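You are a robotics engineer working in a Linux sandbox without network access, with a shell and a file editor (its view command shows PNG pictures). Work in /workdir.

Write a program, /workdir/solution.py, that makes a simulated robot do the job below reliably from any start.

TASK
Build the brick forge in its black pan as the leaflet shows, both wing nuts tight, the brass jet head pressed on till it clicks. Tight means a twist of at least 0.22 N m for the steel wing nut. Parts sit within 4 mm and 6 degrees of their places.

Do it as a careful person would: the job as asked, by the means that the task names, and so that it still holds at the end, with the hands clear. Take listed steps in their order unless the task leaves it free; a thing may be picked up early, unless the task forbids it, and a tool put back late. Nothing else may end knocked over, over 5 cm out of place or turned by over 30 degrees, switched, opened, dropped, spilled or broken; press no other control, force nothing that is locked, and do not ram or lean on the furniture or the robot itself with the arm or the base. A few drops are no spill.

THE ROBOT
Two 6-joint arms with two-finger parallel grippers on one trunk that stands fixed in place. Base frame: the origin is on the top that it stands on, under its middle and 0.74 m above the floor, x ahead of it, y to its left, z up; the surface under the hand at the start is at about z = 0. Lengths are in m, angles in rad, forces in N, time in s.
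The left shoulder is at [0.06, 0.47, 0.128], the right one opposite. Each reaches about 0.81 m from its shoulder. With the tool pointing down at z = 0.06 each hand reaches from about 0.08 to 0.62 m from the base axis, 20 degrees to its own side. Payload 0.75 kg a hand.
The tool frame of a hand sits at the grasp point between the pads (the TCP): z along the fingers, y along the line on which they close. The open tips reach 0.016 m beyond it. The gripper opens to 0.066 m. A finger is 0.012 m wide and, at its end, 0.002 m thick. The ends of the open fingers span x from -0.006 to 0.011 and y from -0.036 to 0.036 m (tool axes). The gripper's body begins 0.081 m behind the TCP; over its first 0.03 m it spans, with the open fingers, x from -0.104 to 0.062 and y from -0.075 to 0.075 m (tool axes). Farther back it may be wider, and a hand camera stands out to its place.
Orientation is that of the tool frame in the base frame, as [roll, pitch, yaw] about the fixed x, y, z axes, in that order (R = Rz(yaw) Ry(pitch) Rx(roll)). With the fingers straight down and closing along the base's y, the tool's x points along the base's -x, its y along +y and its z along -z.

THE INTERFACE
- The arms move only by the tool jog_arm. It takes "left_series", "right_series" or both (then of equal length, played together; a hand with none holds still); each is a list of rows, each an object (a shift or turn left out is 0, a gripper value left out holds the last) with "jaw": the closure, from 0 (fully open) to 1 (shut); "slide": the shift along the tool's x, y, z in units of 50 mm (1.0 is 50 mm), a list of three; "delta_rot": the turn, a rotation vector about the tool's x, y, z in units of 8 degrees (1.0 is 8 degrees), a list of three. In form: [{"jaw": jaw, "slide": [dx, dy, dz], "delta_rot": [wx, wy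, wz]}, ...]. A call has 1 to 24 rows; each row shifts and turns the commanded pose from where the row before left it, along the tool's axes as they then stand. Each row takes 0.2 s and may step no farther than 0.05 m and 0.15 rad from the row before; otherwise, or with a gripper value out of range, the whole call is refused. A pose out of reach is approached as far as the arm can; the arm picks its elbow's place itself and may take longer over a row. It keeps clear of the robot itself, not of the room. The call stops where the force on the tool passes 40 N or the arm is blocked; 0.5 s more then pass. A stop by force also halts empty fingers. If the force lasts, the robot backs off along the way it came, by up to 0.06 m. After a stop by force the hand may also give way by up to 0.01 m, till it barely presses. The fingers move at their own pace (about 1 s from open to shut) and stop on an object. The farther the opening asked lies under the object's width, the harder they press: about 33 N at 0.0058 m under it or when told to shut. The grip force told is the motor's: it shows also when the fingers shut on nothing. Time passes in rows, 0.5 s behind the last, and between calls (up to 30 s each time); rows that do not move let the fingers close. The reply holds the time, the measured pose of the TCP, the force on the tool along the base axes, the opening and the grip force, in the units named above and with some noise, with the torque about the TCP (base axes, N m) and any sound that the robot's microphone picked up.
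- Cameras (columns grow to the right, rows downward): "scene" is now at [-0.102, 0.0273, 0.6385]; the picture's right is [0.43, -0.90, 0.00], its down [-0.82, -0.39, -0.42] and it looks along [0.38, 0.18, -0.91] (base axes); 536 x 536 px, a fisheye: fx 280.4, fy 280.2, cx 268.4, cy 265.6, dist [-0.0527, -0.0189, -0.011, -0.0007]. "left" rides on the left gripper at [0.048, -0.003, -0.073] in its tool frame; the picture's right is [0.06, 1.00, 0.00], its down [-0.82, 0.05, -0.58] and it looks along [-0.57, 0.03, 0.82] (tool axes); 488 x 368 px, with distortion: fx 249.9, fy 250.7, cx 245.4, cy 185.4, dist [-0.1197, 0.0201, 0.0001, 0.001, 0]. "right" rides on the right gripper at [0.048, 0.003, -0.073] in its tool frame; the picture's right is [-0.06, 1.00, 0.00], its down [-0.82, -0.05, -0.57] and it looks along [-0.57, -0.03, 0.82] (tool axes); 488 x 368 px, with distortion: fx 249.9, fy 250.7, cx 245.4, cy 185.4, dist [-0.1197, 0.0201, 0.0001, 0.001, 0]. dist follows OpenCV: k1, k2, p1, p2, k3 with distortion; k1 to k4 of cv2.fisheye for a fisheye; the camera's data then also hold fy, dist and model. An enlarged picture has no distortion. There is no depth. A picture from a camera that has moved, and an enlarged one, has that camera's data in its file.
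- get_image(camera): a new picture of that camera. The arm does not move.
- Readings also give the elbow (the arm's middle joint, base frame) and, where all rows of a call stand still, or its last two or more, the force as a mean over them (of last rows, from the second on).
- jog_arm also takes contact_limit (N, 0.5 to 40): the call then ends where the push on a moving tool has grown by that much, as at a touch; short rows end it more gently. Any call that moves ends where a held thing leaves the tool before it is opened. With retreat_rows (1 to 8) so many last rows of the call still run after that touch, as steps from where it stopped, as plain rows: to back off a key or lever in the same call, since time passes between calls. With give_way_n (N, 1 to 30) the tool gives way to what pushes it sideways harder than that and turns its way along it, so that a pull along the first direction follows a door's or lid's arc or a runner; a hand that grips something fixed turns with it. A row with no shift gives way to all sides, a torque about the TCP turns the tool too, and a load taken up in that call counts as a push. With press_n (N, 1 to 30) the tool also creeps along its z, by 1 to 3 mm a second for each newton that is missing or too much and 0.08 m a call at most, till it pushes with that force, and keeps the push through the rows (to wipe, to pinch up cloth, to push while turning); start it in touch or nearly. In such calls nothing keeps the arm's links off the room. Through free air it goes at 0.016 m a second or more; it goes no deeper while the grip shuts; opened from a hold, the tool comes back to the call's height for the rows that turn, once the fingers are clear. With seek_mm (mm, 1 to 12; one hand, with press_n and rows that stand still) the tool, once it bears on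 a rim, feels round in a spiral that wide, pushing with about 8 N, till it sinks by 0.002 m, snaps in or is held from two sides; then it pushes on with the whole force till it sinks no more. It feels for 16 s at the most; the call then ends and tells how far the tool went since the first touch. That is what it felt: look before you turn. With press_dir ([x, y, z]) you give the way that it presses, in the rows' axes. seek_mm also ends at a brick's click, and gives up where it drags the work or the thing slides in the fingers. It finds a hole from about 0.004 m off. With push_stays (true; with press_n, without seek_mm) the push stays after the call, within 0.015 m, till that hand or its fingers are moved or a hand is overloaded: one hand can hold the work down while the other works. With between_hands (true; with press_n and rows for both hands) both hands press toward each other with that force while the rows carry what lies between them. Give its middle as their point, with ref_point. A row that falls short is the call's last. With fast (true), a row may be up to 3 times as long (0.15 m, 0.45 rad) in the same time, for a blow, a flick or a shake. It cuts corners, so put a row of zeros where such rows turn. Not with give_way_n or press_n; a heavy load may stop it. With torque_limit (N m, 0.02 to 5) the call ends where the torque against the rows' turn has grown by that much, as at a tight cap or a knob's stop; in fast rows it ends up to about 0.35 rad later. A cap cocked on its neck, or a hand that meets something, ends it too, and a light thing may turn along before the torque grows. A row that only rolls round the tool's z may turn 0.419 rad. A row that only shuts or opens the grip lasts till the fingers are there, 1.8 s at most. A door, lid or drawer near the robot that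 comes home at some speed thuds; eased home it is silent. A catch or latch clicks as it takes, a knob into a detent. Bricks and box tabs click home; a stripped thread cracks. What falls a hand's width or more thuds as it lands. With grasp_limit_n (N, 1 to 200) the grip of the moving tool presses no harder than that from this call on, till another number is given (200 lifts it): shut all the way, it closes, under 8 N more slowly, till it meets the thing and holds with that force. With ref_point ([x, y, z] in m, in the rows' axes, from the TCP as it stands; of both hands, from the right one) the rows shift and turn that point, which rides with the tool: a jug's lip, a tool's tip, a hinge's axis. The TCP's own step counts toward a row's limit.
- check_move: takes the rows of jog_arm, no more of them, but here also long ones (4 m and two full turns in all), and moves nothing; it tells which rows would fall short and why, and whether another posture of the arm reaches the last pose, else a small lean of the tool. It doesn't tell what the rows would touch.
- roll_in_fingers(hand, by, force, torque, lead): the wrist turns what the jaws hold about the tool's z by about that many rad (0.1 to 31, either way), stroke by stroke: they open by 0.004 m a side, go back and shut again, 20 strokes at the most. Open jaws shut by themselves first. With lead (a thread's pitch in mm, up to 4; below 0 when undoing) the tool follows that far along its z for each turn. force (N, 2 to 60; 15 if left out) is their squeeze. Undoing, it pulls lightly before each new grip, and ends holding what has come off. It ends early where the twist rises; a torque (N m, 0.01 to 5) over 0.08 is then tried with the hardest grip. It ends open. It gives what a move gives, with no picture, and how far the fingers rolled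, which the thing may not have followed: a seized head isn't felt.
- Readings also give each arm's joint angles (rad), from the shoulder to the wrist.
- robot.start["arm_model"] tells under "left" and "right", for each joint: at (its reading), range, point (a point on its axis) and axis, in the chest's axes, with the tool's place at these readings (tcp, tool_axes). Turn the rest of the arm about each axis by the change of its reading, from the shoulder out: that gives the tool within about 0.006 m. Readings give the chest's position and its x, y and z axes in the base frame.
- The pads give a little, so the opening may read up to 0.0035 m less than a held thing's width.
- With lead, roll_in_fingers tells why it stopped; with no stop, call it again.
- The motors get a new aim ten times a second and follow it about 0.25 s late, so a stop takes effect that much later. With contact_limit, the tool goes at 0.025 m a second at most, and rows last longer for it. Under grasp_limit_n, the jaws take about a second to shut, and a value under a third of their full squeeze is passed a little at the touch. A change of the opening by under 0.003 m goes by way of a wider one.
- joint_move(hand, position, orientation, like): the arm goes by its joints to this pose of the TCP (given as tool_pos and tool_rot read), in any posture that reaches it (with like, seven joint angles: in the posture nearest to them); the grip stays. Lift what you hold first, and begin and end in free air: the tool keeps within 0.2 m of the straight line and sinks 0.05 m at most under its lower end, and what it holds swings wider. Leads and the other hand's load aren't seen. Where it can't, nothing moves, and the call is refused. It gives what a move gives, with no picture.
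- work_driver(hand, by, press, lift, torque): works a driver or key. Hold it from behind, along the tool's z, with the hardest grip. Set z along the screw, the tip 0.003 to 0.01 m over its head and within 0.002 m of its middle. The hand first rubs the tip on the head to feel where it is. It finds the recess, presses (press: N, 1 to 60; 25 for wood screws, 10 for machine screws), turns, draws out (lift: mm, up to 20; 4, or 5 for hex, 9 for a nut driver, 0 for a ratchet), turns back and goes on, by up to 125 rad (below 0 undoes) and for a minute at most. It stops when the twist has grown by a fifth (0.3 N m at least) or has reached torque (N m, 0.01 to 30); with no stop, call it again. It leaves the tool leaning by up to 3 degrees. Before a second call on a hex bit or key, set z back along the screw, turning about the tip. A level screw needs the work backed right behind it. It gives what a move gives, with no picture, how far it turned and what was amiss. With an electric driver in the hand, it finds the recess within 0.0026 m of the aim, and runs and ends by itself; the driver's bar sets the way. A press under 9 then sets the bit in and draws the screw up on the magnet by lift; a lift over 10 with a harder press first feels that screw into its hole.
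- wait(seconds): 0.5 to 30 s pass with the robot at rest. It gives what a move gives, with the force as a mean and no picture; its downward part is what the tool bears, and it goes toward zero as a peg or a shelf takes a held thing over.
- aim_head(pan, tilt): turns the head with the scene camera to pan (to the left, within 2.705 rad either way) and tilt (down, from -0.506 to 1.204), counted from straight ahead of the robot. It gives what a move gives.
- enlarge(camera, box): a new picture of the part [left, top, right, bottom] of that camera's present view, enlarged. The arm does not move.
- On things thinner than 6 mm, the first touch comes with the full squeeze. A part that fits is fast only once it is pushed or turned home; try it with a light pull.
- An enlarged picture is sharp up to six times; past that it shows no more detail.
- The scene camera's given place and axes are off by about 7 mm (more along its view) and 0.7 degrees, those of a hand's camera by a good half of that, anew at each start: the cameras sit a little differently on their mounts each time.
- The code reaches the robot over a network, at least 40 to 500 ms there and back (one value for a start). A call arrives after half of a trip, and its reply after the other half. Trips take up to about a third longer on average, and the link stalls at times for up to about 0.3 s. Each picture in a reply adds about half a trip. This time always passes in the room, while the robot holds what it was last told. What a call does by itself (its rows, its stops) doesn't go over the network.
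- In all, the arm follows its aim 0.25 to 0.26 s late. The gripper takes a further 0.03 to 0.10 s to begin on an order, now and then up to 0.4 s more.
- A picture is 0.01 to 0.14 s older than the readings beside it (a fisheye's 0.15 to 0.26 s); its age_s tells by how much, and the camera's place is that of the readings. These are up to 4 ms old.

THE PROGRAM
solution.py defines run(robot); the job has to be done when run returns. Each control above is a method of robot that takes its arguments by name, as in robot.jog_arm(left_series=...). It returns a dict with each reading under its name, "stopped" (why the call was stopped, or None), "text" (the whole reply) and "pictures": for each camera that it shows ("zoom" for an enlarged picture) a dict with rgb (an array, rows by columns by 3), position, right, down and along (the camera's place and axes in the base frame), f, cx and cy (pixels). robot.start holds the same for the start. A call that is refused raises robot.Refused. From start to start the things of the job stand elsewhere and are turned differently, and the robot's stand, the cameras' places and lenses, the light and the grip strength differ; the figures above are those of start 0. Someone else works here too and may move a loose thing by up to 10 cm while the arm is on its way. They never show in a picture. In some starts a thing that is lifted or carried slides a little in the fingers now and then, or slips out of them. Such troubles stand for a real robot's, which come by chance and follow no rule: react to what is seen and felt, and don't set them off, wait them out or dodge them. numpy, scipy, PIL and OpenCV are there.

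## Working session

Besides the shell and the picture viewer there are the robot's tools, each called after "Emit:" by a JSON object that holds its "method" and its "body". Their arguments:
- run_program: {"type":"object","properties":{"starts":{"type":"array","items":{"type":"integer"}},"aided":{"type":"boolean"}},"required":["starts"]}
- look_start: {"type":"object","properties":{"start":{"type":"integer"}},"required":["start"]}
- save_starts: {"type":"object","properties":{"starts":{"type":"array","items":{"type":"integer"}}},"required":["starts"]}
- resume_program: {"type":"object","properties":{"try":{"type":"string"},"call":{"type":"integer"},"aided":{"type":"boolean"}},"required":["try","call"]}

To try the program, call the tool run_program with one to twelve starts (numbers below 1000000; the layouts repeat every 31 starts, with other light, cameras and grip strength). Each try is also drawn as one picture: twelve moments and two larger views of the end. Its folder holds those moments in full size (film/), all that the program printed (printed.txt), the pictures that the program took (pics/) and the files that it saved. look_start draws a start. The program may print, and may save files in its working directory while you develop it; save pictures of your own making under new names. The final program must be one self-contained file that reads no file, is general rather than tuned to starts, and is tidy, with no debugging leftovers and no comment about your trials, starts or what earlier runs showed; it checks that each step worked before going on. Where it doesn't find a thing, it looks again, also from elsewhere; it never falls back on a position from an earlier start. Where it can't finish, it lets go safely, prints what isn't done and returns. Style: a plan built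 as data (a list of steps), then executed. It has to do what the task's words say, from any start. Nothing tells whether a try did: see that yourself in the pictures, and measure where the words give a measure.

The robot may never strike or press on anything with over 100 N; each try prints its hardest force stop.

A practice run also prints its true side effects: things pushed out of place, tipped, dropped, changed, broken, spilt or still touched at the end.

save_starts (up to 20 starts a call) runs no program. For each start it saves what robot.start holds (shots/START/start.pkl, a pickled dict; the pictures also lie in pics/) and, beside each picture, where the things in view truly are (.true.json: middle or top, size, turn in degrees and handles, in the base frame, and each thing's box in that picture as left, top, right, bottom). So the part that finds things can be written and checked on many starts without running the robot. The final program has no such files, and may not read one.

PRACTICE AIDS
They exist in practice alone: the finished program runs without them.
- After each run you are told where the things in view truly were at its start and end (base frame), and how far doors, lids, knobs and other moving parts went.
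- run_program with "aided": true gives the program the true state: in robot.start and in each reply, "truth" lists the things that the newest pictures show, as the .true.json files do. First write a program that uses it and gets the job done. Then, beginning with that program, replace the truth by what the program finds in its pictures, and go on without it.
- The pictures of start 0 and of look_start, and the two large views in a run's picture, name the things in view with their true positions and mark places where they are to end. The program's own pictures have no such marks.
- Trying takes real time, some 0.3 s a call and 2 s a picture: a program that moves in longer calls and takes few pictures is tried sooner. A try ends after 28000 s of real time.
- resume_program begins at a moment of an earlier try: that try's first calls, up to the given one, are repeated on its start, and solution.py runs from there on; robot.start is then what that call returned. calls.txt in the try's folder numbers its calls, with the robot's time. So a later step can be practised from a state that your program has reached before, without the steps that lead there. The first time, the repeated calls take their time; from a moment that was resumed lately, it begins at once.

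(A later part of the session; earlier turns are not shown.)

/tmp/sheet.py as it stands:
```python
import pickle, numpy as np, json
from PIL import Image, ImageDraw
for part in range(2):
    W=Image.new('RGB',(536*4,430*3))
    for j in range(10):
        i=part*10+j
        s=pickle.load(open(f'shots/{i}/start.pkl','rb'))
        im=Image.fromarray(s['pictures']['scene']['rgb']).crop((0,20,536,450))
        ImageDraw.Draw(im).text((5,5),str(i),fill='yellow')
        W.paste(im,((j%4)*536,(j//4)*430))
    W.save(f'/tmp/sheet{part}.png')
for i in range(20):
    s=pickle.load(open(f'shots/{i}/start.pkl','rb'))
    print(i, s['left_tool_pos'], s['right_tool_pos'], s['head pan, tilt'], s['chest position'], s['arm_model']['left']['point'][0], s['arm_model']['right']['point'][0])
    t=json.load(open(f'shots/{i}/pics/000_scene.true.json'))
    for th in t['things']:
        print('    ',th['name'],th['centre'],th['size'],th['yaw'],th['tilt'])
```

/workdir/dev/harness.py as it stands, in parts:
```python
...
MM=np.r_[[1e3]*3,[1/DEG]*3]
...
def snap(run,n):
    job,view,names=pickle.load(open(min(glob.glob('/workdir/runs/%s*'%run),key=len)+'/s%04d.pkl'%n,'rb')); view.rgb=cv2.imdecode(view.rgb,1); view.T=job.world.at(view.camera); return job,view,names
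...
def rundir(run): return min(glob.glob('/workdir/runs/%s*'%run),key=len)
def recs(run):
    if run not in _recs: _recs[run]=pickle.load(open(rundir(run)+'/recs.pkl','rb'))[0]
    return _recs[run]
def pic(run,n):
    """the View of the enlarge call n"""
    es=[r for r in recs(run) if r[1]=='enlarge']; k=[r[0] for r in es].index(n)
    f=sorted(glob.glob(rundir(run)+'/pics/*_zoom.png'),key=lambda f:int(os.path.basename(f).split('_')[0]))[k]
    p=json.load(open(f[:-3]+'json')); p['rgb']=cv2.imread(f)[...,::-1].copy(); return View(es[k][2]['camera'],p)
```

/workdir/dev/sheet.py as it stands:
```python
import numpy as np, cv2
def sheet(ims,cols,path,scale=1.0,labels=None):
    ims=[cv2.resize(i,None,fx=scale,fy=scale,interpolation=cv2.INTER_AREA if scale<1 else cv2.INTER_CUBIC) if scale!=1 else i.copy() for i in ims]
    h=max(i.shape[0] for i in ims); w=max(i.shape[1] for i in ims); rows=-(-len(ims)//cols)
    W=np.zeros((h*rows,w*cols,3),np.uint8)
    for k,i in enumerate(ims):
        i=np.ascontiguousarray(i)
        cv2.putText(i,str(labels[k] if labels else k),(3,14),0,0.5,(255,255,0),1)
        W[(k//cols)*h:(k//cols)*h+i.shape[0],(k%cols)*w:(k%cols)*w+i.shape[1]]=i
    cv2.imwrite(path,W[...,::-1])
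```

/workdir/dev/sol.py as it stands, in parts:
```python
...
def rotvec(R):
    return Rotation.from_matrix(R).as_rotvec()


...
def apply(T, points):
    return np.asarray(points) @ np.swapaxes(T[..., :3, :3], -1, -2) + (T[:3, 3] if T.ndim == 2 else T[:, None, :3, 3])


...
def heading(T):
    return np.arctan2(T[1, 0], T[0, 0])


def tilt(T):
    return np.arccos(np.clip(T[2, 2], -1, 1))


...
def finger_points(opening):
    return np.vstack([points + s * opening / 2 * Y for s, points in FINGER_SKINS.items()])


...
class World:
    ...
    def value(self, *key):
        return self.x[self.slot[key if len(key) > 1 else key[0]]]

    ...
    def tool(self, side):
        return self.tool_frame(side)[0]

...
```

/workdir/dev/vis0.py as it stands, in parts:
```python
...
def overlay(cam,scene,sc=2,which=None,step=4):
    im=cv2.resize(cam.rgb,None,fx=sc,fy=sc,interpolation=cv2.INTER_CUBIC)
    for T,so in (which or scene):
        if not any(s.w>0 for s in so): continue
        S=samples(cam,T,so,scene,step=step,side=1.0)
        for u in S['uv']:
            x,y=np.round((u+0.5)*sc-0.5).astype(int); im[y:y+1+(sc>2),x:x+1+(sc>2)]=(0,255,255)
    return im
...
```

```bash
cd /workdir/dev; export OMP_NUM_THREADS=1 OPENBLAS_NUM_THREADS=1; cat > t44.py <<'E'
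from harness import *
np.set_printoptions(precision=4,suppress=True)
for d in sorted(glob.glob('/workdir/runs/044*')+glob.glob('/workdir/runs/039*')+glob.glob('/workdir/runs/042*')):
    run=os.path.basename(d); fs=sorted(glob.glob(d+'/s0*.pkl'))
    out=[]
    for f in (fs[0],fs[5],fs[10],fs[-1]) if len(fs)>10 else ():
        job,view,names=snap(run,int(f[-8:-4])); T=job.world.at('pan'); out.append((T[:3,3].round(4).tolist(),round(tilt(T)/DEG,2)))
    print(run,out)
E
python t44.py; grep -n "def level" -A6 ../src/p0*.py;  grep -n "def spread" -A6 ../src/p0*.py; cat ../src/p6*.py
```

```text
039_start133 [([0.3827, -0.0002, 0.0], np.float64(0.01)), ([0.3825, -0.0001, 0.0], np.float64(0.03)), ([0.3829, -0.0004, 0.0001], np.float64(0.01)), ([0.3836, -0.0006, 0.0002], np.float64(0.02))]
039_start137 [([0.3858, 0.0449, 0.0], np.float64(0.01)), ([0.3863, 0.0463, 0.0], np.float64(0.05)), ([0.3865, 0.0465, 0.0002], np.float64(0.04)), ([0.3888, 0.0494, 0.0002], np.float64(0.09))]
039_start138 [([0.3879, -0.0509, 0.0], np.float64(0.01)), ([0.3882, -0.0511, 0.0], np.float64(0.02)), ([0.3884, -0.0513, -0.0], np.float64(0.03)), ([0.3887, -0.051, -0.0], np.float64(0.02))]
039_start141 [([0.3817, 0.0397, 0.0], np.float64(0.01)), ([0.3824, 0.0415, 0.0], np.float64(0.05)), ([0.3813, 0.0421, 0.0001], np.float64(0.06)), ([0.3837, 0.0467, 0.0004], np.float64(0.1))]
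039_start143 [([0.3862, -0.0103, 0.0], np.float64(0.02)), ([0.3876, -0.008, 0.0], np.float64(0.07)), ([0.3876, -0.0078, 0.0003], np.float64(0.03)), ([0.3919, -0.0006, 0.0005], np.float64(0.1))]
039_start84 [([0.3977, -0.0019, 0.0], np.float64(0.01)), ([0.3961, -0.0014, 0.0], np.float64(0.05)), ([0.394, 0.0003, 0.0002], np.float64(0.04)), ([0.3858, 0.0002, 0.0003], np.float64(0.04))]
039_start85 [([0.3836, -0.0051, 0.0], np.float64(0.01)), ([0.3845, -0.0036, 0.0], np.float64(0.06)), ([0.3843, -0.0031, 0.0], np.float64(0.03)), ([0.388, -0.0011, 0.0002], np.float64(0.09))]
039_start86 [([0.3835, 0.0031, 0.0], np.float64(0.01)), ([0.3843, 0.0024, 0.0], np.float64(0.06)), ([0.3848, 0.0023, 0.0], np.float64(0.07)), ([0.3869, 0.002, 0.0003], np.float64(0.18))]
039_start88 [([0.3883, -0.0524, 0.0], np.float64(0.01)), ([0.3895, -0.0518, 0.0], np.float64(0.02)), ([0.3902, -0.0528, 0.0001], np.float64(0.05)), ([0.3971, -0.0496, 0.0002], np.float64(0.18))]
039_start89 [([0.381, 0.0458, 0.0], np.float64(0.03)), ([0.3817, 0.0465, 0.0], np.float64(0.05)), ([0.3819, 0.0463, 0.0002], np.float64(0.05)), ([0.3844, 0.0485, 0.0003], np.float64(0.14))]
039_start91 [([0.385, -0.0006, 0.0], np.float64(0.01)), ([0.3855, 0.0001, 0.0], np.float64(0.05)), ([0.3845, 0.0013, 0.0001], np.float64(0.04)), ([0.3862, 0.0026, 0.0002], np.float64(0.02))]
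039_start92 [([0.3919, -0.0041, 0.0], np.float64(0.01)), ([0.3907, -0.0032, 0.0], np.float64(0.02)), ([0.3884, -0.0026, 0.0001], np.float64(0.02)), ([0.3855, -0.002, 0.0003], np.float64(0.12))]
042_start137 [([0.3832, 0.0478, 0.0], np.float64(0.01)), ([0.3839, 0.0488, 0.0], np.float64(0.05)), ([0.3854, 0.0496, 0.0001], np.float64(0.09)), ([0.3856, 0.0495, 0.0001], np.float64(0.12))]
042_start91 [([0.3836, -0.0024, 0.0], np.float64(0.01)), ([0.3842, -0.0013, 0.0], np.float64(0.05)), ([0.3846, -0.0003, 0.0001], np.float64(0.05)), ([0.3845, -0.0001, 0.0001], np.float64(0.04))]
042_start92 [([0.3913, -0.0038, 0.0], np.float64(0.0)), ([0.3902, -0.0031, 0.0], np.float64(0.02)), ([0.3897, -0.0031, 0.0001], np.float64(0.04)), ([0.3899, -0.0033, 0.0001], np.float64(0.06))]
044_start201 [([0.3909, 0.0066, 0.0], np.float64(0.01)), ([0.3897, 0.0056, 0.0], np.float64(0.04)), ([0.3901, 0.0048, 0.0001], np.float64(0.04)), ([0.389, 0.0017, 0.0002], np.float64(0.02))]
044_start203 [([0.3924, 0.0462, 0.0], np.float64(0.01)), ([0.3908, 0.0463, 0.0], np.float64(0.01)), ([0.3882, 0.0476, 0.0001], np.float64(0.11)), ([0.3871, 0.0481, 0.0001], np.float64(0.12))]
044_start205 [([0.3759, 0.0037, 0.0], np.float64(0.01)), ([0.3785, 0.0047, 0.0], np.float64(0.04)), ([0.3797, 0.0031, 0.0], np.float64(0.03)), ([0.3799, 0.0029, 0.0], np.float64(0.02))]
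044_start206 [([0.3818, 0.0168, 0.0], np.float64(0.0)), ([0.3822, 0.0142, 0.0], np.float64(0.05)), ([0.3836, 0.0122, 0.0], np.float64(0.02)), ([0.3842, 0.0115, 0.0], np.float64(0.1))]
96:def level(covariance, T):
97-    """A covariance that is given in the table's axes, in the axes of a part at T."""
98-    A = adjoint(pose(T[:3, :3].T))
99-    return A @ covariance @ A.T
100-
101-
102-def spread(shift_mm, turn_deg):
102:def spread(shift_mm, turn_deg):
103-    """Covariance of a small motion from standard deviations (one for all axes, or three)."""
104-    return np.diag(np.r_[np.ones(3) * shift_mm * 1e-3, np.ones(3) * turn_deg * DEG] ** 2)
105-
106-
# ---------------------------------------------------------------- finding parts by their colours

def colour_masks(F):
    """Which pixels could show which colour, from their features less those of the table."""
    bright, warm, yellow = F[..., 0], F[..., 1], F[..., 1] - 1.9 * F[..., 2]
    dark, pale = (bright < -0.4) & (warm < 0.2), (bright > -0.35) & (warm < -0.25)
    masks = dict(wood=(np.abs(warm) < 0.17) & (bright > -0.35), orange=(warm > 0.22) & (yellow < 0.3), brass=yellow > 0.25,
                 steel=warm < -0.22, iron=dark | (warm < -0.45), white=pale, paper=pale)
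    return np.array([masks.get(colour, dark) for colour in COLOURS])


def samples(solids, count=160):
    """Points just inside the surface of a shape, and the numbers of their colours."""
    step = np.sqrt(max(np.prod(np.sort(solid.half)[1:]) for solid in solids)) / 5
    rows = [(solid.middle + (point - solid.middle) * np.maximum(1 - 0.0015 / solid.half, 0), list(COLOURS).index(solid.paint))
            for solid in solids for point in solid.skin(step)]
    return tuple(map(np.array, zip(*(rows[i] for i in np.random.default_rng(0).permutation(len(rows))[:count]))))


def halo(points):
    """The corners and the middles of the edges of a box just around the points."""
    shares = np.array([u for u in itertools.product((0, 0.5, 1), repeat=3) if u.count(0.5) < 2])
    return points.min(0) - 0.007 + shares * (np.ptp(points, axis=0) + 0.014)


SAMPLES = {kind: samples(solids) for kind, solids in SHAPES.items()}


class Clues:
    """What the colours of a view tell beyond the things of the scene that are known already."""

    def __init__(self, view, scene):
        self.view, self.grid = view, np.stack(np.mgrid[1:view.size[1]:3, 1:view.size[0]:3][::-1], -1)
        self.depth, owner, expected = self.cast(scene)
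        F, self.table = features(cv2.GaussianBlur(view.rgb, (0, 0), 0.7)), owner == id(TABLE[0])
        wood = F[self.table & (F[..., 1] > 0.6)]
        self.seen = colour_masks(F - (np.median(wood, 0) if len(wood) > 200 else features(COLOURS['wood'])))
        self.seen[:, [0, -1]] = self.seen[:, :, [0, -1]] = False        # the rim stands for all beyond the picture
        self.bare = self.seen[0] & self.table
        self.votes = np.where(self.seen, 1, np.where(self.bare, -1.5, -0.3)).astype(np.float32)
        self.discount(expected, owner == 0)

    def cast(self, scene):
        return (cv2.resize(found.reshape(self.grid.shape[:2] + (-1,)).astype(float), self.view.size, interpolation=cv2.INTER_NEAREST)
                for found in self.view.cast(self.grid.reshape(-1, 2), scene))

    def discount(self, expected, anything=False):
        """Takes the votes from pixels whose colour is as expected."""
        known = colour_masks(expected - features(COLOURS['wood'])) | np.isnan(expected[..., 0]) | anything
        self.votes[self.seen & np.array([cv2.dilate(mask.astype(np.uint8), np.ones((7, 7))) for mask in known], bool)] = 0

    def add(self, T, solids):
        """Takes one more thing as known."""
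        depth, _, expected = self.cast([(T, solids)])
        self.discount(np.where((depth < self.depth)[..., None], expected, features(COLOURS['wood'])))
        self.depth = np.minimum(depth, self.depth)

    def lookup(self, Ts, points):
        """Rows and columns at which points carried with each pose would show, and whether nothing hides them."""
        cloud = apply(Ts, points)
        columns, rows = np.moveaxis(np.rint(self.view.project(cloud)).clip(0, self.view.size - 1).astype(int), -1, 0)
        return rows, columns, self.depth[rows, columns] > np.linalg.norm(cloud - self.view.T[:3, 3], axis=-1) - 0.008

    def support(self, Ts, kind, count=None):
        """For each pose, the mean vote for a thing of this kind there: 1 if all of it shows, 0 if it is hidden."""
        points, colours = (field[:count] for field in SAMPLES[kind])
        rows, columns, shown = self.lookup(Ts, points)
        votes = self.votes[colours, rows, columns] * shown
        return votes.sum(-1) / np.where(votes == 0, 0.3, 1).sum(-1)

    def vacant(self, T, kind):
        """Whether the bare table shows where this thing should hide it."""
        rows, columns, shown = self.lookup(T, SAMPLES[kind][0])
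        return (self.bare[rows, columns] & shown).mean() > (0.55 if kind == 'nut' else 0.25)

    def sightings(self, kind, rest, terrain, yaws, count=4):
        """The best distinct poses, with their promise, of a thing that lies anywhere on the terrain in the attitude rest."""
        points = apply(rest, SAMPLES[kind][0])
        feet = np.array([(0, 0, 0), *itertools.product((-0.6, 0.6), (-0.6, 0.6), (0,))]) * points.max(0)

        def laid(spots, yaw):
            Ts = pose(rot(yaw * Z), spots)
            return pose(p=-terrain.headroom(Ts, feet)[:, None] * Z) @ Ts @ rest

        def promise(Ts, count=None):
            """Support, less a toll for the same colour all around, as in the midst of something bigger."""
            rows, columns, _ = self.lookup(Ts, around)
            support = self.support(Ts, kind, count)
            return np.where(support > (0.05 if count else 0.2), support + 1 - (self.votes[colour, rows, columns] > 0).mean(-1), 0)

        colour, around = np.bincount(SAMPLES[kind][1]).argmax(), halo(SAMPLES[kind][0])
        width = int(self.view.f * SHAPES[kind][0].reach / self.depth.min(initial=0.6, where=self.table)) + 2
        spots = np.mgrid[-0.09:0.74:0.004, -0.64:0.64:0.004, :1].reshape(3, -1).T
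        middles = terrain.heights[tuple(terrain.cells(spots).T)] + min(points[:, 2].mean(), 0.02)
        pixels = self.view.project(spots + middles[:, None] * Z)
        spots, (columns, rows) = spots[self.view.inside(pixels, 0)], pixels[self.view.inside(pixels, 0)].astype(int).T
        spots = spots[cv2.blur(self.votes[colour].clip(0), (width, width))[rows, columns] > 0.06]
        rough = np.max([promise(laid(spots, yaw), 20) for yaw in yaws[::3]], 0)
        spots = spots[np.argsort(-rough)[:min(400, np.count_nonzero(rough))]]
        Ts = np.array([laid(spots, yaw) for yaw in yaws])
        scores, Ts, found = np.ravel([promise(row) for row in Ts]), Ts.reshape(-1, 4, 4), []
        while len(found) < count and scores.any():
            best = Ts[scores.argmax()]
            found.append((scores.max(), best))
            turned = np.abs((Ts @ inv(rest))[:, :3, 0] @ (best @ inv(rest))[:3, 1])
            scores[(np.linalg.norm(Ts[:, :3, 3] - best[:3, 3], axis=1) < 0.012) & (turned < 0.3)] = 0
        return found
```

```bash
cd /workdir/dev; export OMP_NUM_THREADS=1 OPENBLAS_NUM_THREADS=1; cat > t45.py <<'E'
from harness import *
np.set_printoptions(precision=4,suppress=True)
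run,name,tn=sys.argv[1:4]
d=rundir(run); last=None
for n,nm,k,r in recs(run):
    for t in r.get('truth') or []:
        if tn in t['name'] and os.path.exists(d+'/s%04d.pkl'%n):
            job,view,names=snap(run,n)
            if name not in job.world.poses: continue
            T=inv(job.world.at('pan'))@job.world.at(name)
            print(n,t['centre'],t['tilt'],t.get('turn',t.get('yaw')),'| believed',T[:3,3],round(heading(T)/DEG,1),round(heading(job.world.at('pan'))/DEG,1),(rotvec(T[:3,:3]@rot(-heading(T)*Z))/DEG).round(1))
E
python t45.py 044_start205 tile tile;python t45.py 044_start206 tile tile; python - <<'E'
import sys; sys.path.insert(0,'/workdir/dev')
from harness import *
print([r[3]['truth'] for r in recs('044_start205') if r[0]==71])
E
```

```text
16 [0.365, 0.152, 0.013] 0 79.0 | believed [-0.0217  0.1514 -0.    ] 168.8 0.2 [-0.  0.  0.]
18 [0.365, 0.152, 0.013] 0 79.0 | believed [-0.0215  0.1514 -0.    ] 168.7 0.4 [ 0.  0. -0.]
20 [0.365, 0.152, 0.013] 0 79.0 | believed [-0.0215  0.1514  0.    ] 168.7 0.4 [ 0.  0. -0.]
26 [0.365, 0.152, 0.013] 0 79.0 | believed [-0.0214  0.1513  0.0001] 168.7 0.6 [ 0.  0. -0.]
28 [0.365, 0.152, 0.013] 0 79.0 | believed [-0.0216  0.1513  0.    ] 168.8 0.4 [ 0.  0. -0.]
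31 [0.365, 0.152, 0.013] 0 79.0 | believed [-0.0219  0.1514  0.    ] 168.8 0.3 [ 0. -0.  0.]
39 [0.365, 0.152, 0.013] 0 79.0 | believed [-0.0229  0.1521  0.0001] 168.8 0.1 [ 0. -0.  0.]
42 [0.365, 0.152, 0.013] 0 79.0 | believed [-0.022   0.1514 -0.0002] 168.8 0.1 [ 0. -0.  0.]
44 [0.365, 0.152, 0.013] 0 79.0 | believed [-0.022   0.1514 -0.0002] 168.8 0.1 [ 0. -0.  0.]
49 [0.364, 0.154, 0.024] 1 79.0 | believed [-0.0241  0.1529  0.012 ] 168.8 0.1 [ 0.1  0.5 -0. ]
54 [0.371, 0.004, 0.067] 0 90.0 | believed [-0.014   0.0035  0.0553] -179.8 0.1 [-0.1  0.5  0. ]
59 [0.37, 0.001, 0.057] 1 90.0 | believed [-0.0159  0.0006  0.045 ] -179.8 0.1 [ 0.2  0.3 -0. ]
71 [0.37, 0.0, 0.044] 1 89.0 | believed [-0.015  -0.0005  0.0314] 179.5 0.1 [-0. -1. -0.]
76 [0.37, 0.0, 0.044] 0 90.0 | believed [-0.0161 -0.0004  0.0315] 179.7 0.1 [-0.2 -0.1 -0. ]
82 [0.37, 0.0, 0.059] 0 90.0 | believed [-0.0165 -0.0005  0.0464] 180.0 0.1 [-0.4 -0.2 -0. ]
91 [0.369, 0.001, 0.044] 0 90.0 | believed [-0.0165  0.0005  0.0316] -179.9 0.1 [-0.4 -0.4 -0. ]
103 [0.369, 0.001, 0.044] 0 90.0 | believed [-0.0148  0.0004  0.0317] -179.9 0.1 [-0.5  0.   0. ]
109 [0.37, 0.001, 0.058] 0 90.0 | believed [-0.0169  0.0002  0.046 ] 179.9 0.1 [-0.1 -0.1 -0. ]
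115 [0.371, -0.001, 0.044] 0 90.0 | believed [-0.0149 -0.0014  0.0312] -179.9 0.1 [-0.  -0.2 -0. ]
127 [0.371, -0.001, 0.044] 0 90.0 | believed [-0.0139 -0.0013  0.0314] -179.9 0.1 [-0.1 -0.2 -0. ]
134 [0.371, 0.0, 0.06] 1 90.0 | believed [-0.0161 -0.0005  0.0477] -179.8 0.1 [-0.6  0.1  0. ]
146 [0.372, 0.0, 0.044] 0 90.0 | believed [-0.0134 -0.      0.0314] 179.9 0.1 [ 0.  -0.5  0. ]
151 [0.372, 0.0, 0.044] 0 89.0 | believed [-0.013  -0.0006  0.0313] 179.5 0.1 [ 0.2 -0.4  0. ]
155 [0.369, 0.0, 0.058] 0 90.0 | believed [-0.017  -0.0007  0.0457] 179.8 0.1 [ 0.2 -0.   0. ]
165 [0.369, 0.0, 0.044] 2 90.0 | believed [-0.0153 -0.0003  0.0304] 179.6 0.1 [-0.5 -0.1 -0. ]
178 [0.369, 0.001, 0.044] 0 90.0 | believed [-0.0144  0.0008  0.0313] 180.0 0.1 [ 0.2 -0.   0. ]
181 [0.369, 0.001, 0.044] 0 90.0 | believed [-0.0165  0.0007  0.0312] 180.0 0.1 [ 0.1 -0.   0. ]
17 [0.422, 0.326, 0.013] 0 173.0 | believed [ 0.036   0.3261 -0.    ] 82.4 0.8 [-0. -0.  0.]
20 [0.422, 0.326, 0.013] 0 173.0 | believed [0.0356 0.3262 0.    ] 82.5 0.6 [0. 0. 0.]
23 [0.422, 0.326, 0.013] 0 173.0 | believed [0.0353 0.3263 0.    ] 82.5 0.5 [0. 0. 0.]
29 [0.422, 0.326, 0.013] 0 173.0 | believed [ 0.0357  0.3263 -0.0001] 82.5 0.6 [-0.  0. -0.]
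32 [0.422, 0.326, 0.013] 0 173.0 | believed [ 0.0353  0.3264 -0.0001] 82.5 0.5 [-0.  0. -0.]
34 [0.422, 0.326, 0.013] 0 173.0 | believed [ 0.0353  0.3264 -0.0002] 82.5 0.5 [-0.  0. -0.]
40 [0.422, 0.326, 0.013] 0 173.0 | believed [ 0.0345  0.3258 -0.0003] 82.5 0.5 [-0.1 -0.   0. ]
43 [0.422, 0.326, 0.013] 0 173.0 | believed [ 0.0353  0.3257 -0.0002] 82.6 0.5 [-0. -0.  0.]
49 [0.422, 0.326, 0.013] 0 173.0 | believed [ 0.0354  0.3258 -0.0001] 82.6 0.5 [ 0. -0. -0.]
54 [0.42, 0.326, 0.028] 0 172.0 | believed [0.0357 0.3273 0.0122] 82.3 0.5 [ 0.1 -0.2 -0. ]
60 [0.372, 0.006, 0.063] 0 -90.0 | believed [-0.0134  0.0044  0.0512] -179.6 0.4 [ 0.  -0.1  0. ]
67 [0.369, 0.001, 0.056] 1 -90.0 | believed [-0.0167 -0.0002  0.0444] -179.9 0.4 [ 0.3  0.4 -0. ]
75 [0.37, 0.001, 0.048] 1 -90.0 | believed [-0.0157 -0.0009  0.0351] -179.9 0.4 [-0.6 -0.2 -0. ]
88 [0.37, 0.001, 0.048] 1 -90.0 | believed [-0.0158 -0.0007  0.0351] -179.9 0.4 [-0.6 -0.2 -0. ]
93 [0.37, 0.001, 0.058] 0 -90.0 | believed [-0.0171  0.0004  0.0455] -179.8 0.4 [ 0.   0.1 -0. ]
100 [0.37, 0.001, 0.048] 1 -90.0 | believed [-0.0161 -0.0001  0.0353] 180.0 0.4 [-1.  -0.3 -0. ]
106 [0.37, 0.002, 0.047] 1 -90.0 | believed [-0.0166  0.0014  0.035 ] -179.7 0.4 [-0.5 -0.4 -0. ]
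110 [0.37, 0.001, 0.059] 0 -90.0 | believed [-0.0174  0.      0.0469] -179.8 0.4 [-0.3  0.   0. ]
122 [0.371, -0.002, 0.047] 1 -90.0 | believed [-0.0156 -0.003   0.0344] 179.8 0.4 [-0.6 -0.2 -0. ]
135 [0.371, -0.001, 0.047] 0 -91.0 | believed [-0.0158 -0.0023  0.0346] 179.4 0.4 [-0.4 -0.2 -0. ]
139 [0.371, 0.001, 0.06] 0 -90.0 | believed [-0.0157 -0.      0.0471] 180.0 0.4 [-0.2  0.   0. ]
145 [0.372, 0.002, 0.047] 1 -90.0 | believed [-0.0145  0.001   0.035 ] -179.8 0.4 [-0.4 -0.3 -0. ]
150 [0.373, 0.0, 0.048] 1 -90.0 | believed [-0.0094 -0.0013  0.0352] -179.8 0.4 [-1.3 -0.5 -0. ]
153 [0.369, 0.001, 0.057] 1 -90.0 | believed [-0.0166  0.0003  0.0445] -180.0 0.4 [ 0.1  0.2 -0. ]
165 [0.367, 0.0, 0.047] 1 -90.0 | believed [-0.0199 -0.0013  0.0347] -180.0 0.4 [-0.5  0.7  0. ]
177 [0.369, 0.0, 0.048] 1 -89.0 | believed [-0.0177 -0.0015  0.0351] -179.1 0.4 [-0.7 -0.5 -0. ]
[[{'name': 'orange hearth tile', 'centre': [0.37, 0.0, 0.044], 'size': [0.052, 0.15, 0.025], 'yaw': 89.0, 'tilt': 1, 'foot_top_z': [0.03, 0.057]}, {'name': 'back wall brick', 'centre': [0.32, 0.431, 0.043], 'size': [0.126, 0.032, 0.085], 'yaw': -7.0, 'tilt': 0, 'foot_top_z': [0.0, 0.085]}, {'name': 'long wall brick', 'centre': [0.27, 0.303, 0.043], 'size': [0.032, 0.15, 0.085], 'yaw': -102.0, 'tilt': 0, 'foot_top_z': [0.0, 0.085]}, {'name': 'long wall brick', 'centre': [0.527, 0.231, 0.043], 'size': [0.032, 0.15, 0.085], 'yaw': 45.0, 'tilt': 0, 'foot_top_z': [0.0, 0.085]}, {'name': 'orange door brick', 'centre': [0.192, -0.064, 0.028], 'size': [0.07, 0.032, 0.055], 'yaw': -145.0, 'tilt': 0, 'foot_top_z': [0.0, 0.055]}, {'name': 'forge roof', 'centre': [0.4, -0.285, 0.031], 'size': [0.206, 0.183, 0.061], 'yaw': -90.0, 'tilt': 0, 'foot_top_z': [0.0, 0.061]}, {'name': 'burner tube', 'centre': [0.318, -0.43, 0.058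], 'size': [0.029, 0.029, 0.115], 'yaw': 178.0, 'tilt': 0, 'foot_top_z': [0.0, 0.115]}, {'name': 'steel wing nut', 'centre': [0.161, 0.084, 0.013], 'size': [0.047, 0.019, 0.025], 'yaw': 112.0, 'tilt': 0, 'foot_top_z': [0.0, 0.025]}, {'name': 'steel wing nut', 'centre': [0.037, 0.186, 0.013], 'size': [0.047, 0.019, 0.025], 'yaw': -135.0, 'tilt': 0, 'foot_top_z': [0.0, 0.025]}, {'name': 'brass jet head', 'centre': [0.202, -0.219, 0.027], 'size': [0.03, 0.03, 0.054], 'yaw': 84.0, 'tilt': 0, 'foot_top_z': [0.0, 0.054]}, {'name': 'leaflet', 'centre': [0.619, -0.234, 0.133], 'size': [0.42, 0.193, 0.265], 'yaw': -93.0, 'tilt': 0, 'foot_top_z': [0.0, 0.265]}]]
```

```bash
cd /workdir/dev; export OMP_NUM_THREADS=1 OPENBLAS_NUM_THREADS=1; cat dv.py | head -60; cat ../src/p2*.py
```

```text
"""development helpers"""
import pickle,time,json,glob,os
import numpy as np, cv2
from sheet import sheet
import sol
from sol import *
np.set_printoptions(precision=2,suppress=True,linewidth=200)
KIND={'orange hearth tile':('tile',90),'back wall brick':('back',0),'long wall brick':('wall',90),'orange door brick':('door',0),'forge roof':('roof',90),'burner tube':('tube',0),'steel wing nut':('nut',0),'brass jet head':('jet',0),'leaflet':('leaflet',90)}
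def truth_poses(truth):
    out=[]
    for t in truth:
        k,a=KIND[t['name']]; out.append((k,planar(*t['centre'][:2],(t['yaw']+a)*DEG,t['foot_top_z'][0]),t))
    return out
def put_truth(w,truth,cov=None):
    for k,T,t in truth_poses(truth):
        n=next(n for n in PARTS if PARTS[n]==k and n not in w.poses); w.put(n,T,spread(np.array([3,3,.2]),np.array([.1,.1,2])) if cov is None else cov)
def overlay(w,v,names=None,sc=2,hands=True,gamma=.75):
    im=cv2.resize((255*(v.rgb/255.)**gamma).astype(np.uint8),None,fx=sc,fy=sc,interpolation=cv2.INTER_CUBIC)
    def dots(px,c):
        for u in px:
            x,y=np.round((u+.5)*sc-.5).astype(int); im[y:y+1+(sc>1),x:x+1+(sc>1)]=c
    for n in names or w.poses:
        dots(v.edges(w.at(n),SHAPES[PARTS[n]],w.scene(v.camera,[n]),400).pixels,(0,255,255))
    if hands:
        g=np.mgrid[0:v.size[1]:2,0:v.size[0]:2][::-1].reshape(2,-1).T
        d,o,c=v.cast(g.astype(float),[x for s in w.arms for x in w.arm_solids(s,v.camera)])
        o=o.reshape(len(range(0,v.size[1],2)),-1); e=np.zeros(o.shape,bool); e[1:]|=o[1:]!=o[:-1]; e[:,1:]|=o[:,1:]!=o[:,:-1]
        dots(np.maximum(g[e.ravel()]-.5,0),(255,0,255))
    return im
class Replay:
    def __init__(s,start): s.start=start
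    def enlarge(s,**k): return s.next
    def check_move(s,**k): return dict(text='')
# ---------------------------------------------------------------- fitting shapes to pictures

Edges = namedtuple('Edges', 'points pixels normals steps weights')
Fit = namedtuple('Fit', 'motion information pull share count')
SHADOW = 0.13       # this near a hand's camera, all faces of a thing look alike in the hand's shadow


class View:
    """An enlarged (pinhole) picture.  T is the camera's pose as now believed."""

    def __init__(self, camera, picture):
        self.camera, self.rgb = camera, np.asarray(picture['rgb'])
        self.f, self.centre = picture['f'], np.array([picture['cx'], picture['cy']])
        axes = np.array([picture['right'], picture['down'], picture['along']]).T
        self.T = self.told = pose(Rotation.from_matrix(axes).as_matrix(), picture['position'])
        self.size = np.array(self.rgb.shape[1::-1])

    def project(self, points):
        Q = apply(inv(self.T), points)
        return Q[..., :2] / np.maximum(Q[..., 2:], 1e-3) * self.f + self.centre

    def inside(self, pixels, margin=6):
        return ((pixels > margin) & (pixels < self.size - 1 - margin)).all(-1)

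    def rays(self, pixels):
        return unit(np.c_[(pixels - self.centre) / self.f, np.ones(len(pixels))] @ self.T[:3, :3].T)

    def cast(self, pixels, scene):
        """Depth, solid (its id) and expected colour features at these pixels."""
        rays, eye = self.rays(pixels), self.T[:3, 3]
        depth, owner = np.full(len(rays), np.inf), np.zeros(len(rays), np.int64)
        colour = np.tile(features(COLOURS['room']), (len(rays), 1))
        for T, solids in scene:
            origin, local = (eye - T[:3, 3]) @ T[:3, :3], rays @ T[:3, :3]
            for solid in solids:
                k, t, normals = solid.hit(origin, local)
                nearer = t < depth[k]
                k = k[nearer]
                depth[k], owner[k] = t[nearer], id(solid)
                light = np.where(depth[k] > SHADOW, np.maximum(normals[nearer] @ T[2, :3], 0), 0.9)
                colour[k] = solid.colour + np.outer(light - 1, (0.45, 0, 0))
        return depth, owner, colour

    def edges(self, T, solids, scene, count=220):
        """Points on the visible edges of a shape at T, with the colour step expected across each."""
        eye, rows = apply(inv(T), self.T[:3, 3]), []
        for solid in (solid for solid in solids if solid.weight):
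            a, b, n1, n2 = solid.edges
            front1, front2, bend = ((eye - a) * n1).sum(1) > 0, ((eye - a) * n2).sum(1) > 0, (n1 * n2).sum(1)
            outward = unit(np.cross(b - a, eye - a))
            outward *= np.sign(((n1 + n2) * outward).sum(1))[:, None]
            corner = (n1 + n2) / (1 + bend[:, None])
            inset = solid.rounding * (np.where((front1 ^ front2)[:, None], outward, unit(corner)) - corner)
            shown = (front1 ^ front2) | (front1 & front2 & (bend < 0.8) & solid.matt)
            rows.append((a[shown], b[shown], inset[shown], np.full(shown.sum(), solid.weight), np.full(shown.sum(), id(solid))))
        a, b, inset, weights, owners = map(np.concatenate, zip(*rows))
        lengths = np.linalg.norm(self.project(apply(T, a)) - self.project(apply(T, b)), axis=1).clip(1e-6, 900)
        ends = np.cumsum(lengths)
        marks = np.arange(1.0, lengths.sum(), np.clip(lengths.sum() / count, 2.5, 9))
        k = np.searchsorted(ends, marks)
        points = b[k] + ((ends[k] - marks) / lengths[k])[:, None] * (a - b)[k]
        world = apply(T, points)
        pixels = self.project(world)
        keep = self.inside(pixels) & ((world - self.T[:3, 3]) @ self.T[:3, 2] > 0.02)
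        k, points, world, pixels = k[keep], points[keep], world[keep], pixels[keep]
        normals = unit(self.project(apply(T, points + 1e-4 * unit(b - a)[k])) - pixels)[:, ::-1] * (1, -1)
        probes = np.vstack([pixels, pixels - 2 * normals, pixels + 2 * normals])
        depth, owner, colour = (np.split(found, 3) for found in self.cast(probes, [(T, solids)] + scene))
        steps = colour[2] - colour[1]
        keep = ((depth[0] > np.linalg.norm(world - self.T[:3, 3], axis=1) - 5e-4) & np.isfinite(steps[:, 0])
                & ((owner[1] == owners[k]) | (owner[2] == owners[k])) & ((owner[1] != owner[2]) | (depth[0] > SHADOW)))
        weights = weights[k] * np.where(world[:, 2] < 0.001, 0.3, 1)
        points = (points + inset[k])[keep]
        return Edges(points, self.project(apply(T, points)), normals[keep], steps[keep], weights[keep])

    def jacobian(self, T, points, directions):
        """Pixels that points move along directions for a small motion of their body, in its own axes."""
        C = inv(self.T) @ T
        Q = apply(C, points)
        g = (np.c_[directions, -(directions * Q[:, :2]).sum(1) / Q[:, 2]] * (self.f / Q[:, 2:])) @ C[:3, :3]
        return np.c_[g, np.cross(points, g)]

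    def match(self, edges, reach):
        """Offset along its normal and quality (0 to 1) of the picture's edge nearest to each model edge."""
        offsets = np.arange(-reach - 2, reach + 2.01, 0.5)
        line = edges.pixels[:, None] + offsets[:, None] * edges.normals[:, None]
        along = (edges.normals[:, ::-1] * (-1, 1))[:, None]
        image = self.rgb.astype(np.float32)
        profile = np.mean([cv2.remap(image, (line + k * along).astype(np.float32), None, cv2.INTER_LINEAR,
                                     borderMode=cv2.BORDER_REPLICATE) for k in (-1.5, 0, 1.5)], 0)
        F, offsets, rows = features(profile), offsets[4:-4], np.arange(len(line))
        jumps = F[:, 8:] - F[:, :-8]
        signed = np.linalg.norm(edges.steps, axis=1) > 0.1
        score = np.where(signed[:, None], np.einsum('nkc,nc->nk', jumps, unit(edges.steps)), np.linalg.norm(jumps, axis=2))
        best = np.argmax(score * np.exp(-(offsets / reach) ** 2), 1)
        light = (profile / 255) ** 2
        slope = np.einsum('nkc,nc->nk', light[:, 6:-2] - light[:, 2:-6], unit(light[rows, best + 8] - light[rows, best]))
        near = np.abs(np.arange(len(offsets)) - best[:, None]) <= 4
        peak = np.argmax(np.where(near, slope, -np.inf), 1).clip(1, len(offsets) - 2)
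        y0, y1, y2 = (slope[rows, peak + k] for k in (-1, 0, 1))
        sharp = (y1 >= y0) & (y1 >= y2)
        fine = np.where(sharp, 0.25 * (y0 - y2) / np.minimum(y0 - 2 * y1 + y2, -1e-9), 0)
        return offsets[peak] + fine, sharp * np.clip((score[rows, best] - 0.04) / 0.2, 0, 1) * np.where(signed, 1, 0.3)

    def search(self, T, edges, prior):
        """The motion within the prior that lays the edges best on the picture, by a shrinking random search."""
        use = np.linalg.norm(edges.steps, axis=1) > 0.25
        points, pixels, normals, steps, weights = (field[use] for field in edges)
        if len(points) < 12:
            return np.zeros(6)
        root = np.linalg.cholesky(prior + 1e-14 * np.eye(6))
        J = np.stack([self.jacobian(T, points, np.tile(d, (len(points), 1))) @ root for d in np.eye(2)])
        blur = np.clip(np.sqrt(np.percentile((J ** 2).sum((0, 2)), 80)) / 4, 1.5, 8)
        expected = (steps / np.maximum((steps ** 2).sum(1, keepdims=True), 0.1)).astype(np.float32)
        random, mean, scale, F = np.random.default_rng(0), np.zeros(6), np.eye(6), features(self.rgb)
        for trials in (1200, 800, 400, 400, 300, 300, 200, 200):
            smooth = cv2.GaussianBlur(F, (0, 0), blur) * np.float32(0.31 * np.hypot(blur, 1))
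            z = np.vstack([mean, mean + random.standard_normal((trials, 6)) @ scale.T])
            where = (pixels + np.einsum('dnk,tk->tnd', J, z)).astype(np.float32)
            seen = sum(normals[:, d] * np.einsum('tnc,nc->tn', cv2.remap(cv2.Sobel(smooth, -1, 1 - d, d), where, None,
                                                                         cv2.INTER_LINEAR), expected) for d in (0, 1))
            score = np.clip(seen, -0.2, 1) @ weights / weights.sum() - 0.004 * (z ** 2).sum(1)
            elite = z[np.argsort(-score)[:24]]
            mean = elite[:8].mean(0)
            scale = np.linalg.cholesky((elite - mean).T @ (elite - mean) / 20 + 0.1 * scale @ scale.T + 1e-6 * np.eye(6))
            blur = max(1.5, 0.75 * blur)
        return root @ mean

    def fit(self, T, solids, scene, prior):
        """Fits a shape expected at T, give or take the prior.  None where too little of it shows."""
        edges = self.edges(T, solids, scene)
        if len(edges.points) < 14:
            return None
        J = self.jacobian(T, edges.points, edges.normals)
        doubt = np.sqrt(np.percentile(((J @ prior) * J).sum(1), 80))
        motion = self.search(T, edges, prior) if doubt > 2.5 else np.zeros(6)
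        for reach, again in ((6, doubt > 2.5), (4, False), (3, True), (2.5, False)):
            here = T @ twist(motion)
            if again:
                edges = self.edges(here, solids, scene)
                if len(edges.points) < 14:
                    return None
            edges = edges._replace(pixels=self.project(apply(here, edges.points)))
            offsets, quality = self.match(edges, reach)
            J = self.jacobian(here, edges.points, edges.normals)
            residual, target = offsets, offsets + J @ motion
            for _ in range(3):
                w = edges.weights * quality / (1 + (3.5 * residual / reach) ** 2) / 1.2 ** 2
                information, pull = J.T @ (w[:, None] * J), J.T @ (w * target)
                motion = prior @ np.linalg.solve(np.eye(6) + information @ prior, pull)
                residual = target - J @ motion
        telling = edges.weights * np.clip(np.linalg.norm(edges.steps, axis=1) / 0.6, 0.05, 1)
        share = telling @ (quality / (1 + (residual / 1.5) ** 4)) / telling.sum()
        return Fit(motion, information, pull, share, telling.sum())
```

```bash
cd /workdir/dev; export OMP_NUM_THREADS=1 OPENBLAS_NUM_THREADS=1; cat > t46.py <<'E'
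from harness import *
ims=[]
for run,ns in (('044_start205',(44,76)),('044_start206',(49,88)),('044_start201',())):
  for n in ns:
    job,view,names=snap(run,n); w=job.world
    T=inv(w.at('tile'))@w.tool('left')
    print(run,n,view.camera,'tool in tile',(T[:3,3]*1e3).round(1),'lowest finger',(apply(T,finger_points(.052))[:,2].min()*1e3).round(1),'mount',(w.value('left')*MM).round(1),np.sqrt(np.diag(w.P)[w.slot['left']])*MM, 'offset',w.value('left','offset')/DEG)
    if view.camera=='scene': ims.append(overlay(w,view,['tile'])); view=pic(run,n-1); view.T=w.at('left')
    ims.append(overlay(w,view,['tile']))
sheet(ims,3,'/tmp/a.png',.55,list('abcdef'))
E
python t46.py
```

```text
044_start205 44 left tool in tile [-0.2 -0.4 25.4] lowest finger 7.2 mount [-0.  -5.7  1.7 -0.7 -0.  -0.3] [0.94 1.33 1.42 0.16 0.26 0.33] offset [-0.32 -1.4   0.75 -0.92 -0.25 -2.81]
044_start205 76 scene tool in tile [ 2.3  0.3 25.8] lowest finger 7.7 mount [ 0.3 -4.9  0.9 -0.7 -0.  -0.4] [0.88 1.21 1.25 0.14 0.25 0.32] offset [-0.38 -0.75  0.47 -0.85 -0.23 -2.9 ]
044_start206 49 left tool in tile [-0.1  0.5 25.4] lowest finger 9.3 mount [-2.5 -4.4  2.7 -0.  -0.4 -0.5] [0.95 1.49 1.61 0.15 0.25 0.32] offset [ 0.65 -3.21  1.89 -0.44  0.27 -1.76]
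044_start206 88 scene tool in tile [ 2.6  0.1 25.5] lowest finger 9.5 mount [-1.1 -3.   1.6  0.  -0.5 -0.5] [0.76 1.3  1.45 0.1  0.24 0.32] offset [ 0.74 -2.85  2.11 -0.49 -0.09 -1.52]
```

View /tmp/a.png

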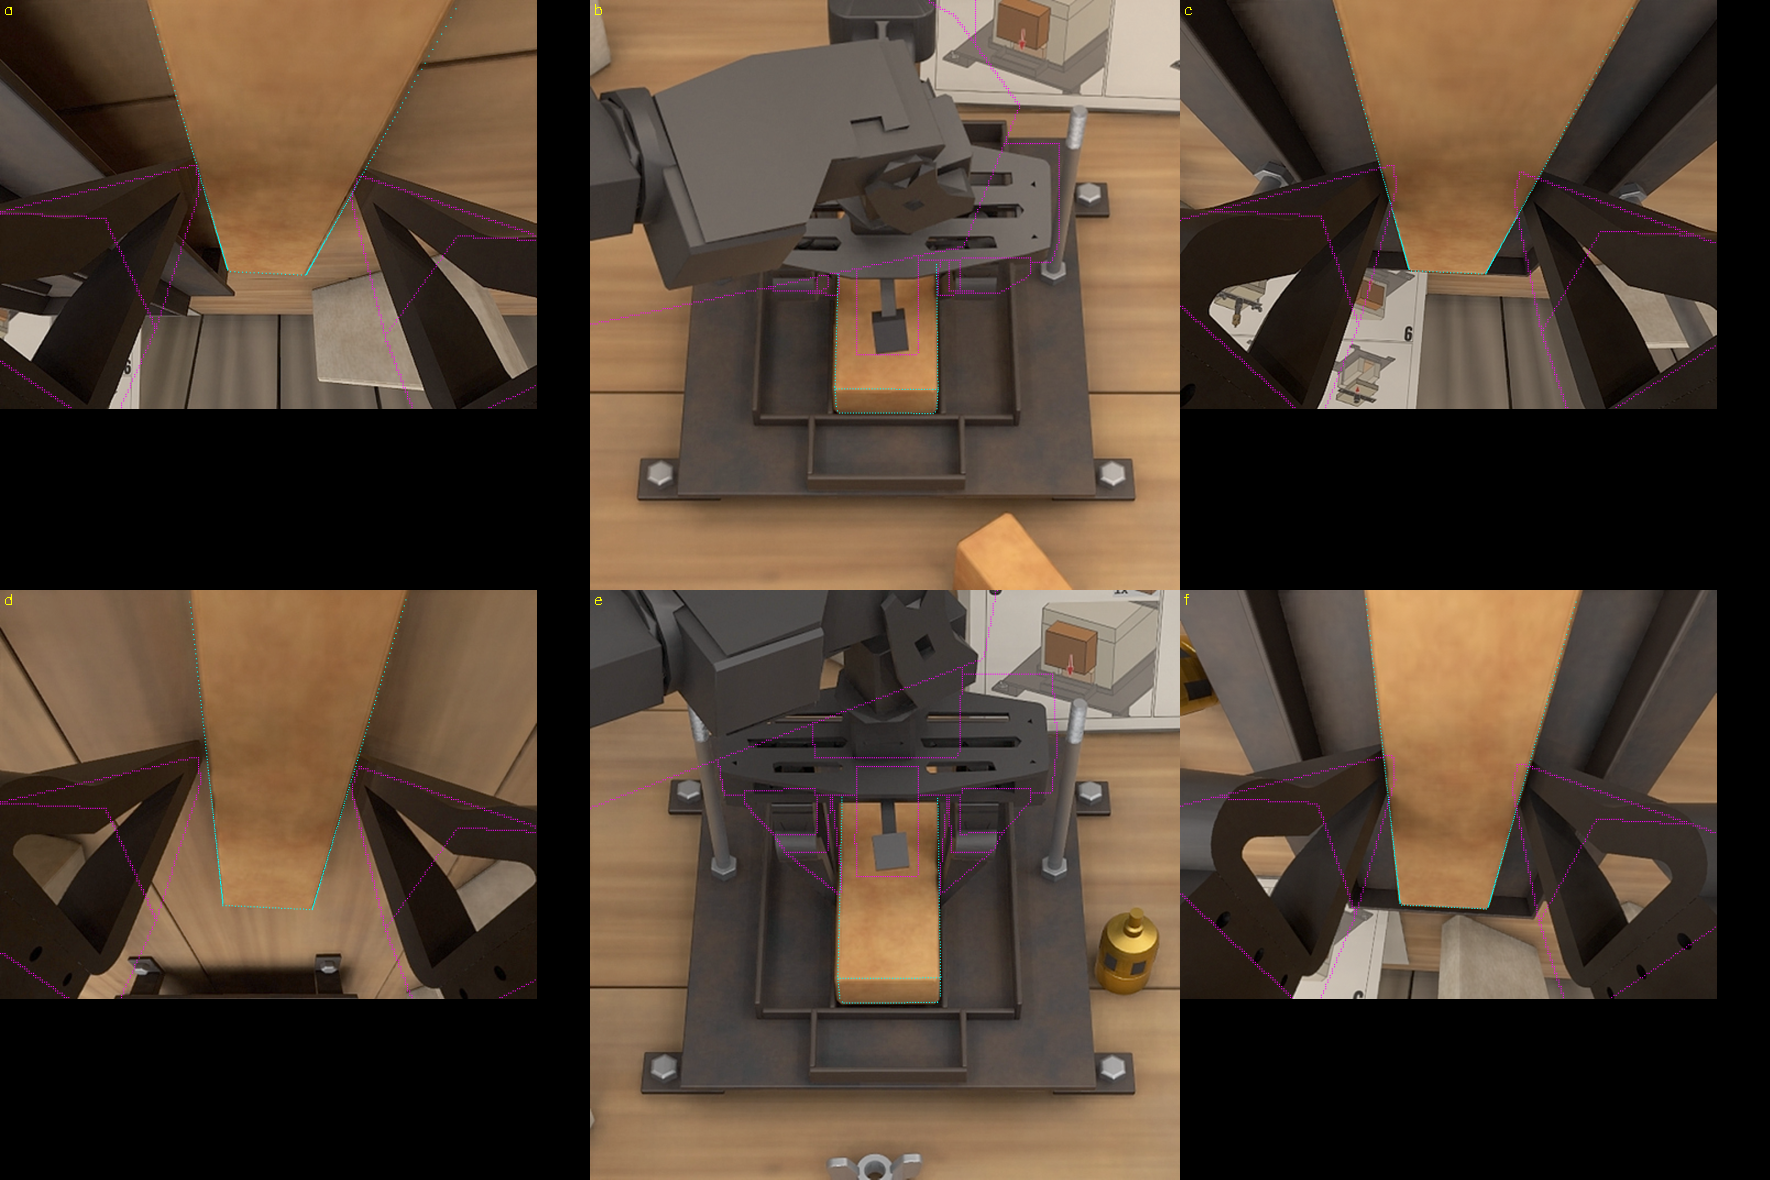

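```bash
cd /workdir/dev; export OMP_NUM_THREADS=1 OPENBLAS_NUM_THREADS=1; cat > t47.py <<'E'
from harness import *
out=[]
for d in sorted(glob.glob('/workdir/runs/039*')+glob.glob('/workdir/runs/038*')+glob.glob('/workdir/runs/042*')+glob.glob('/workdir/runs/044*')):
    run=os.path.basename(d); fs=sorted(glob.glob(d+'/s0*.pkl')+glob.glob(d+'/s1*.pkl'))
    if len(fs)<10: continue
    last=snap(run,int(fs[-1][-8:-4]))[0].world
    got={'left':[], 'right':[]}; early={}
    for f in fs[:40]:
        job,view,names=snap(run,int(f[-8:-4]))
        s=view.camera
        if s in got and job.arms[s].opening>.0645: got[s].append(view)
        if 'tile' in names and not early: early={s:job.world.value(s).copy() for s in got}
    for s in got:
        if len(got[s])>=2:
            out.append(dict(run=run,side=s,views=got[s][:5],told=last.mounts[s],x=last.value(s).copy(),P=last.P[last.slot[s],last.slot[s]].copy(),early=early.get(s),n=len(fs)))
pickle.dump(out,open('/tmp/fing.pkl','wb')); print(len(out))
ims=[]
for o in out[:4]:
    im=np.max([v.rgb for v in o['views']],0)[120:330,100:440]
    ims.append(cv2.resize((255*(im/255.)**.6).astype(np.uint8),None,fx=2.5,fy=2.5,interpolation=cv2.INTER_CUBIC))
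sheet(ims,2,'/tmp/a.png',1,[o['side'] for o in out[:4]]); print(out[0]['views'][0].size,out[0]['views'][0].f)
E
python t47.py
```

```text
62
[488 372] 208.9
```

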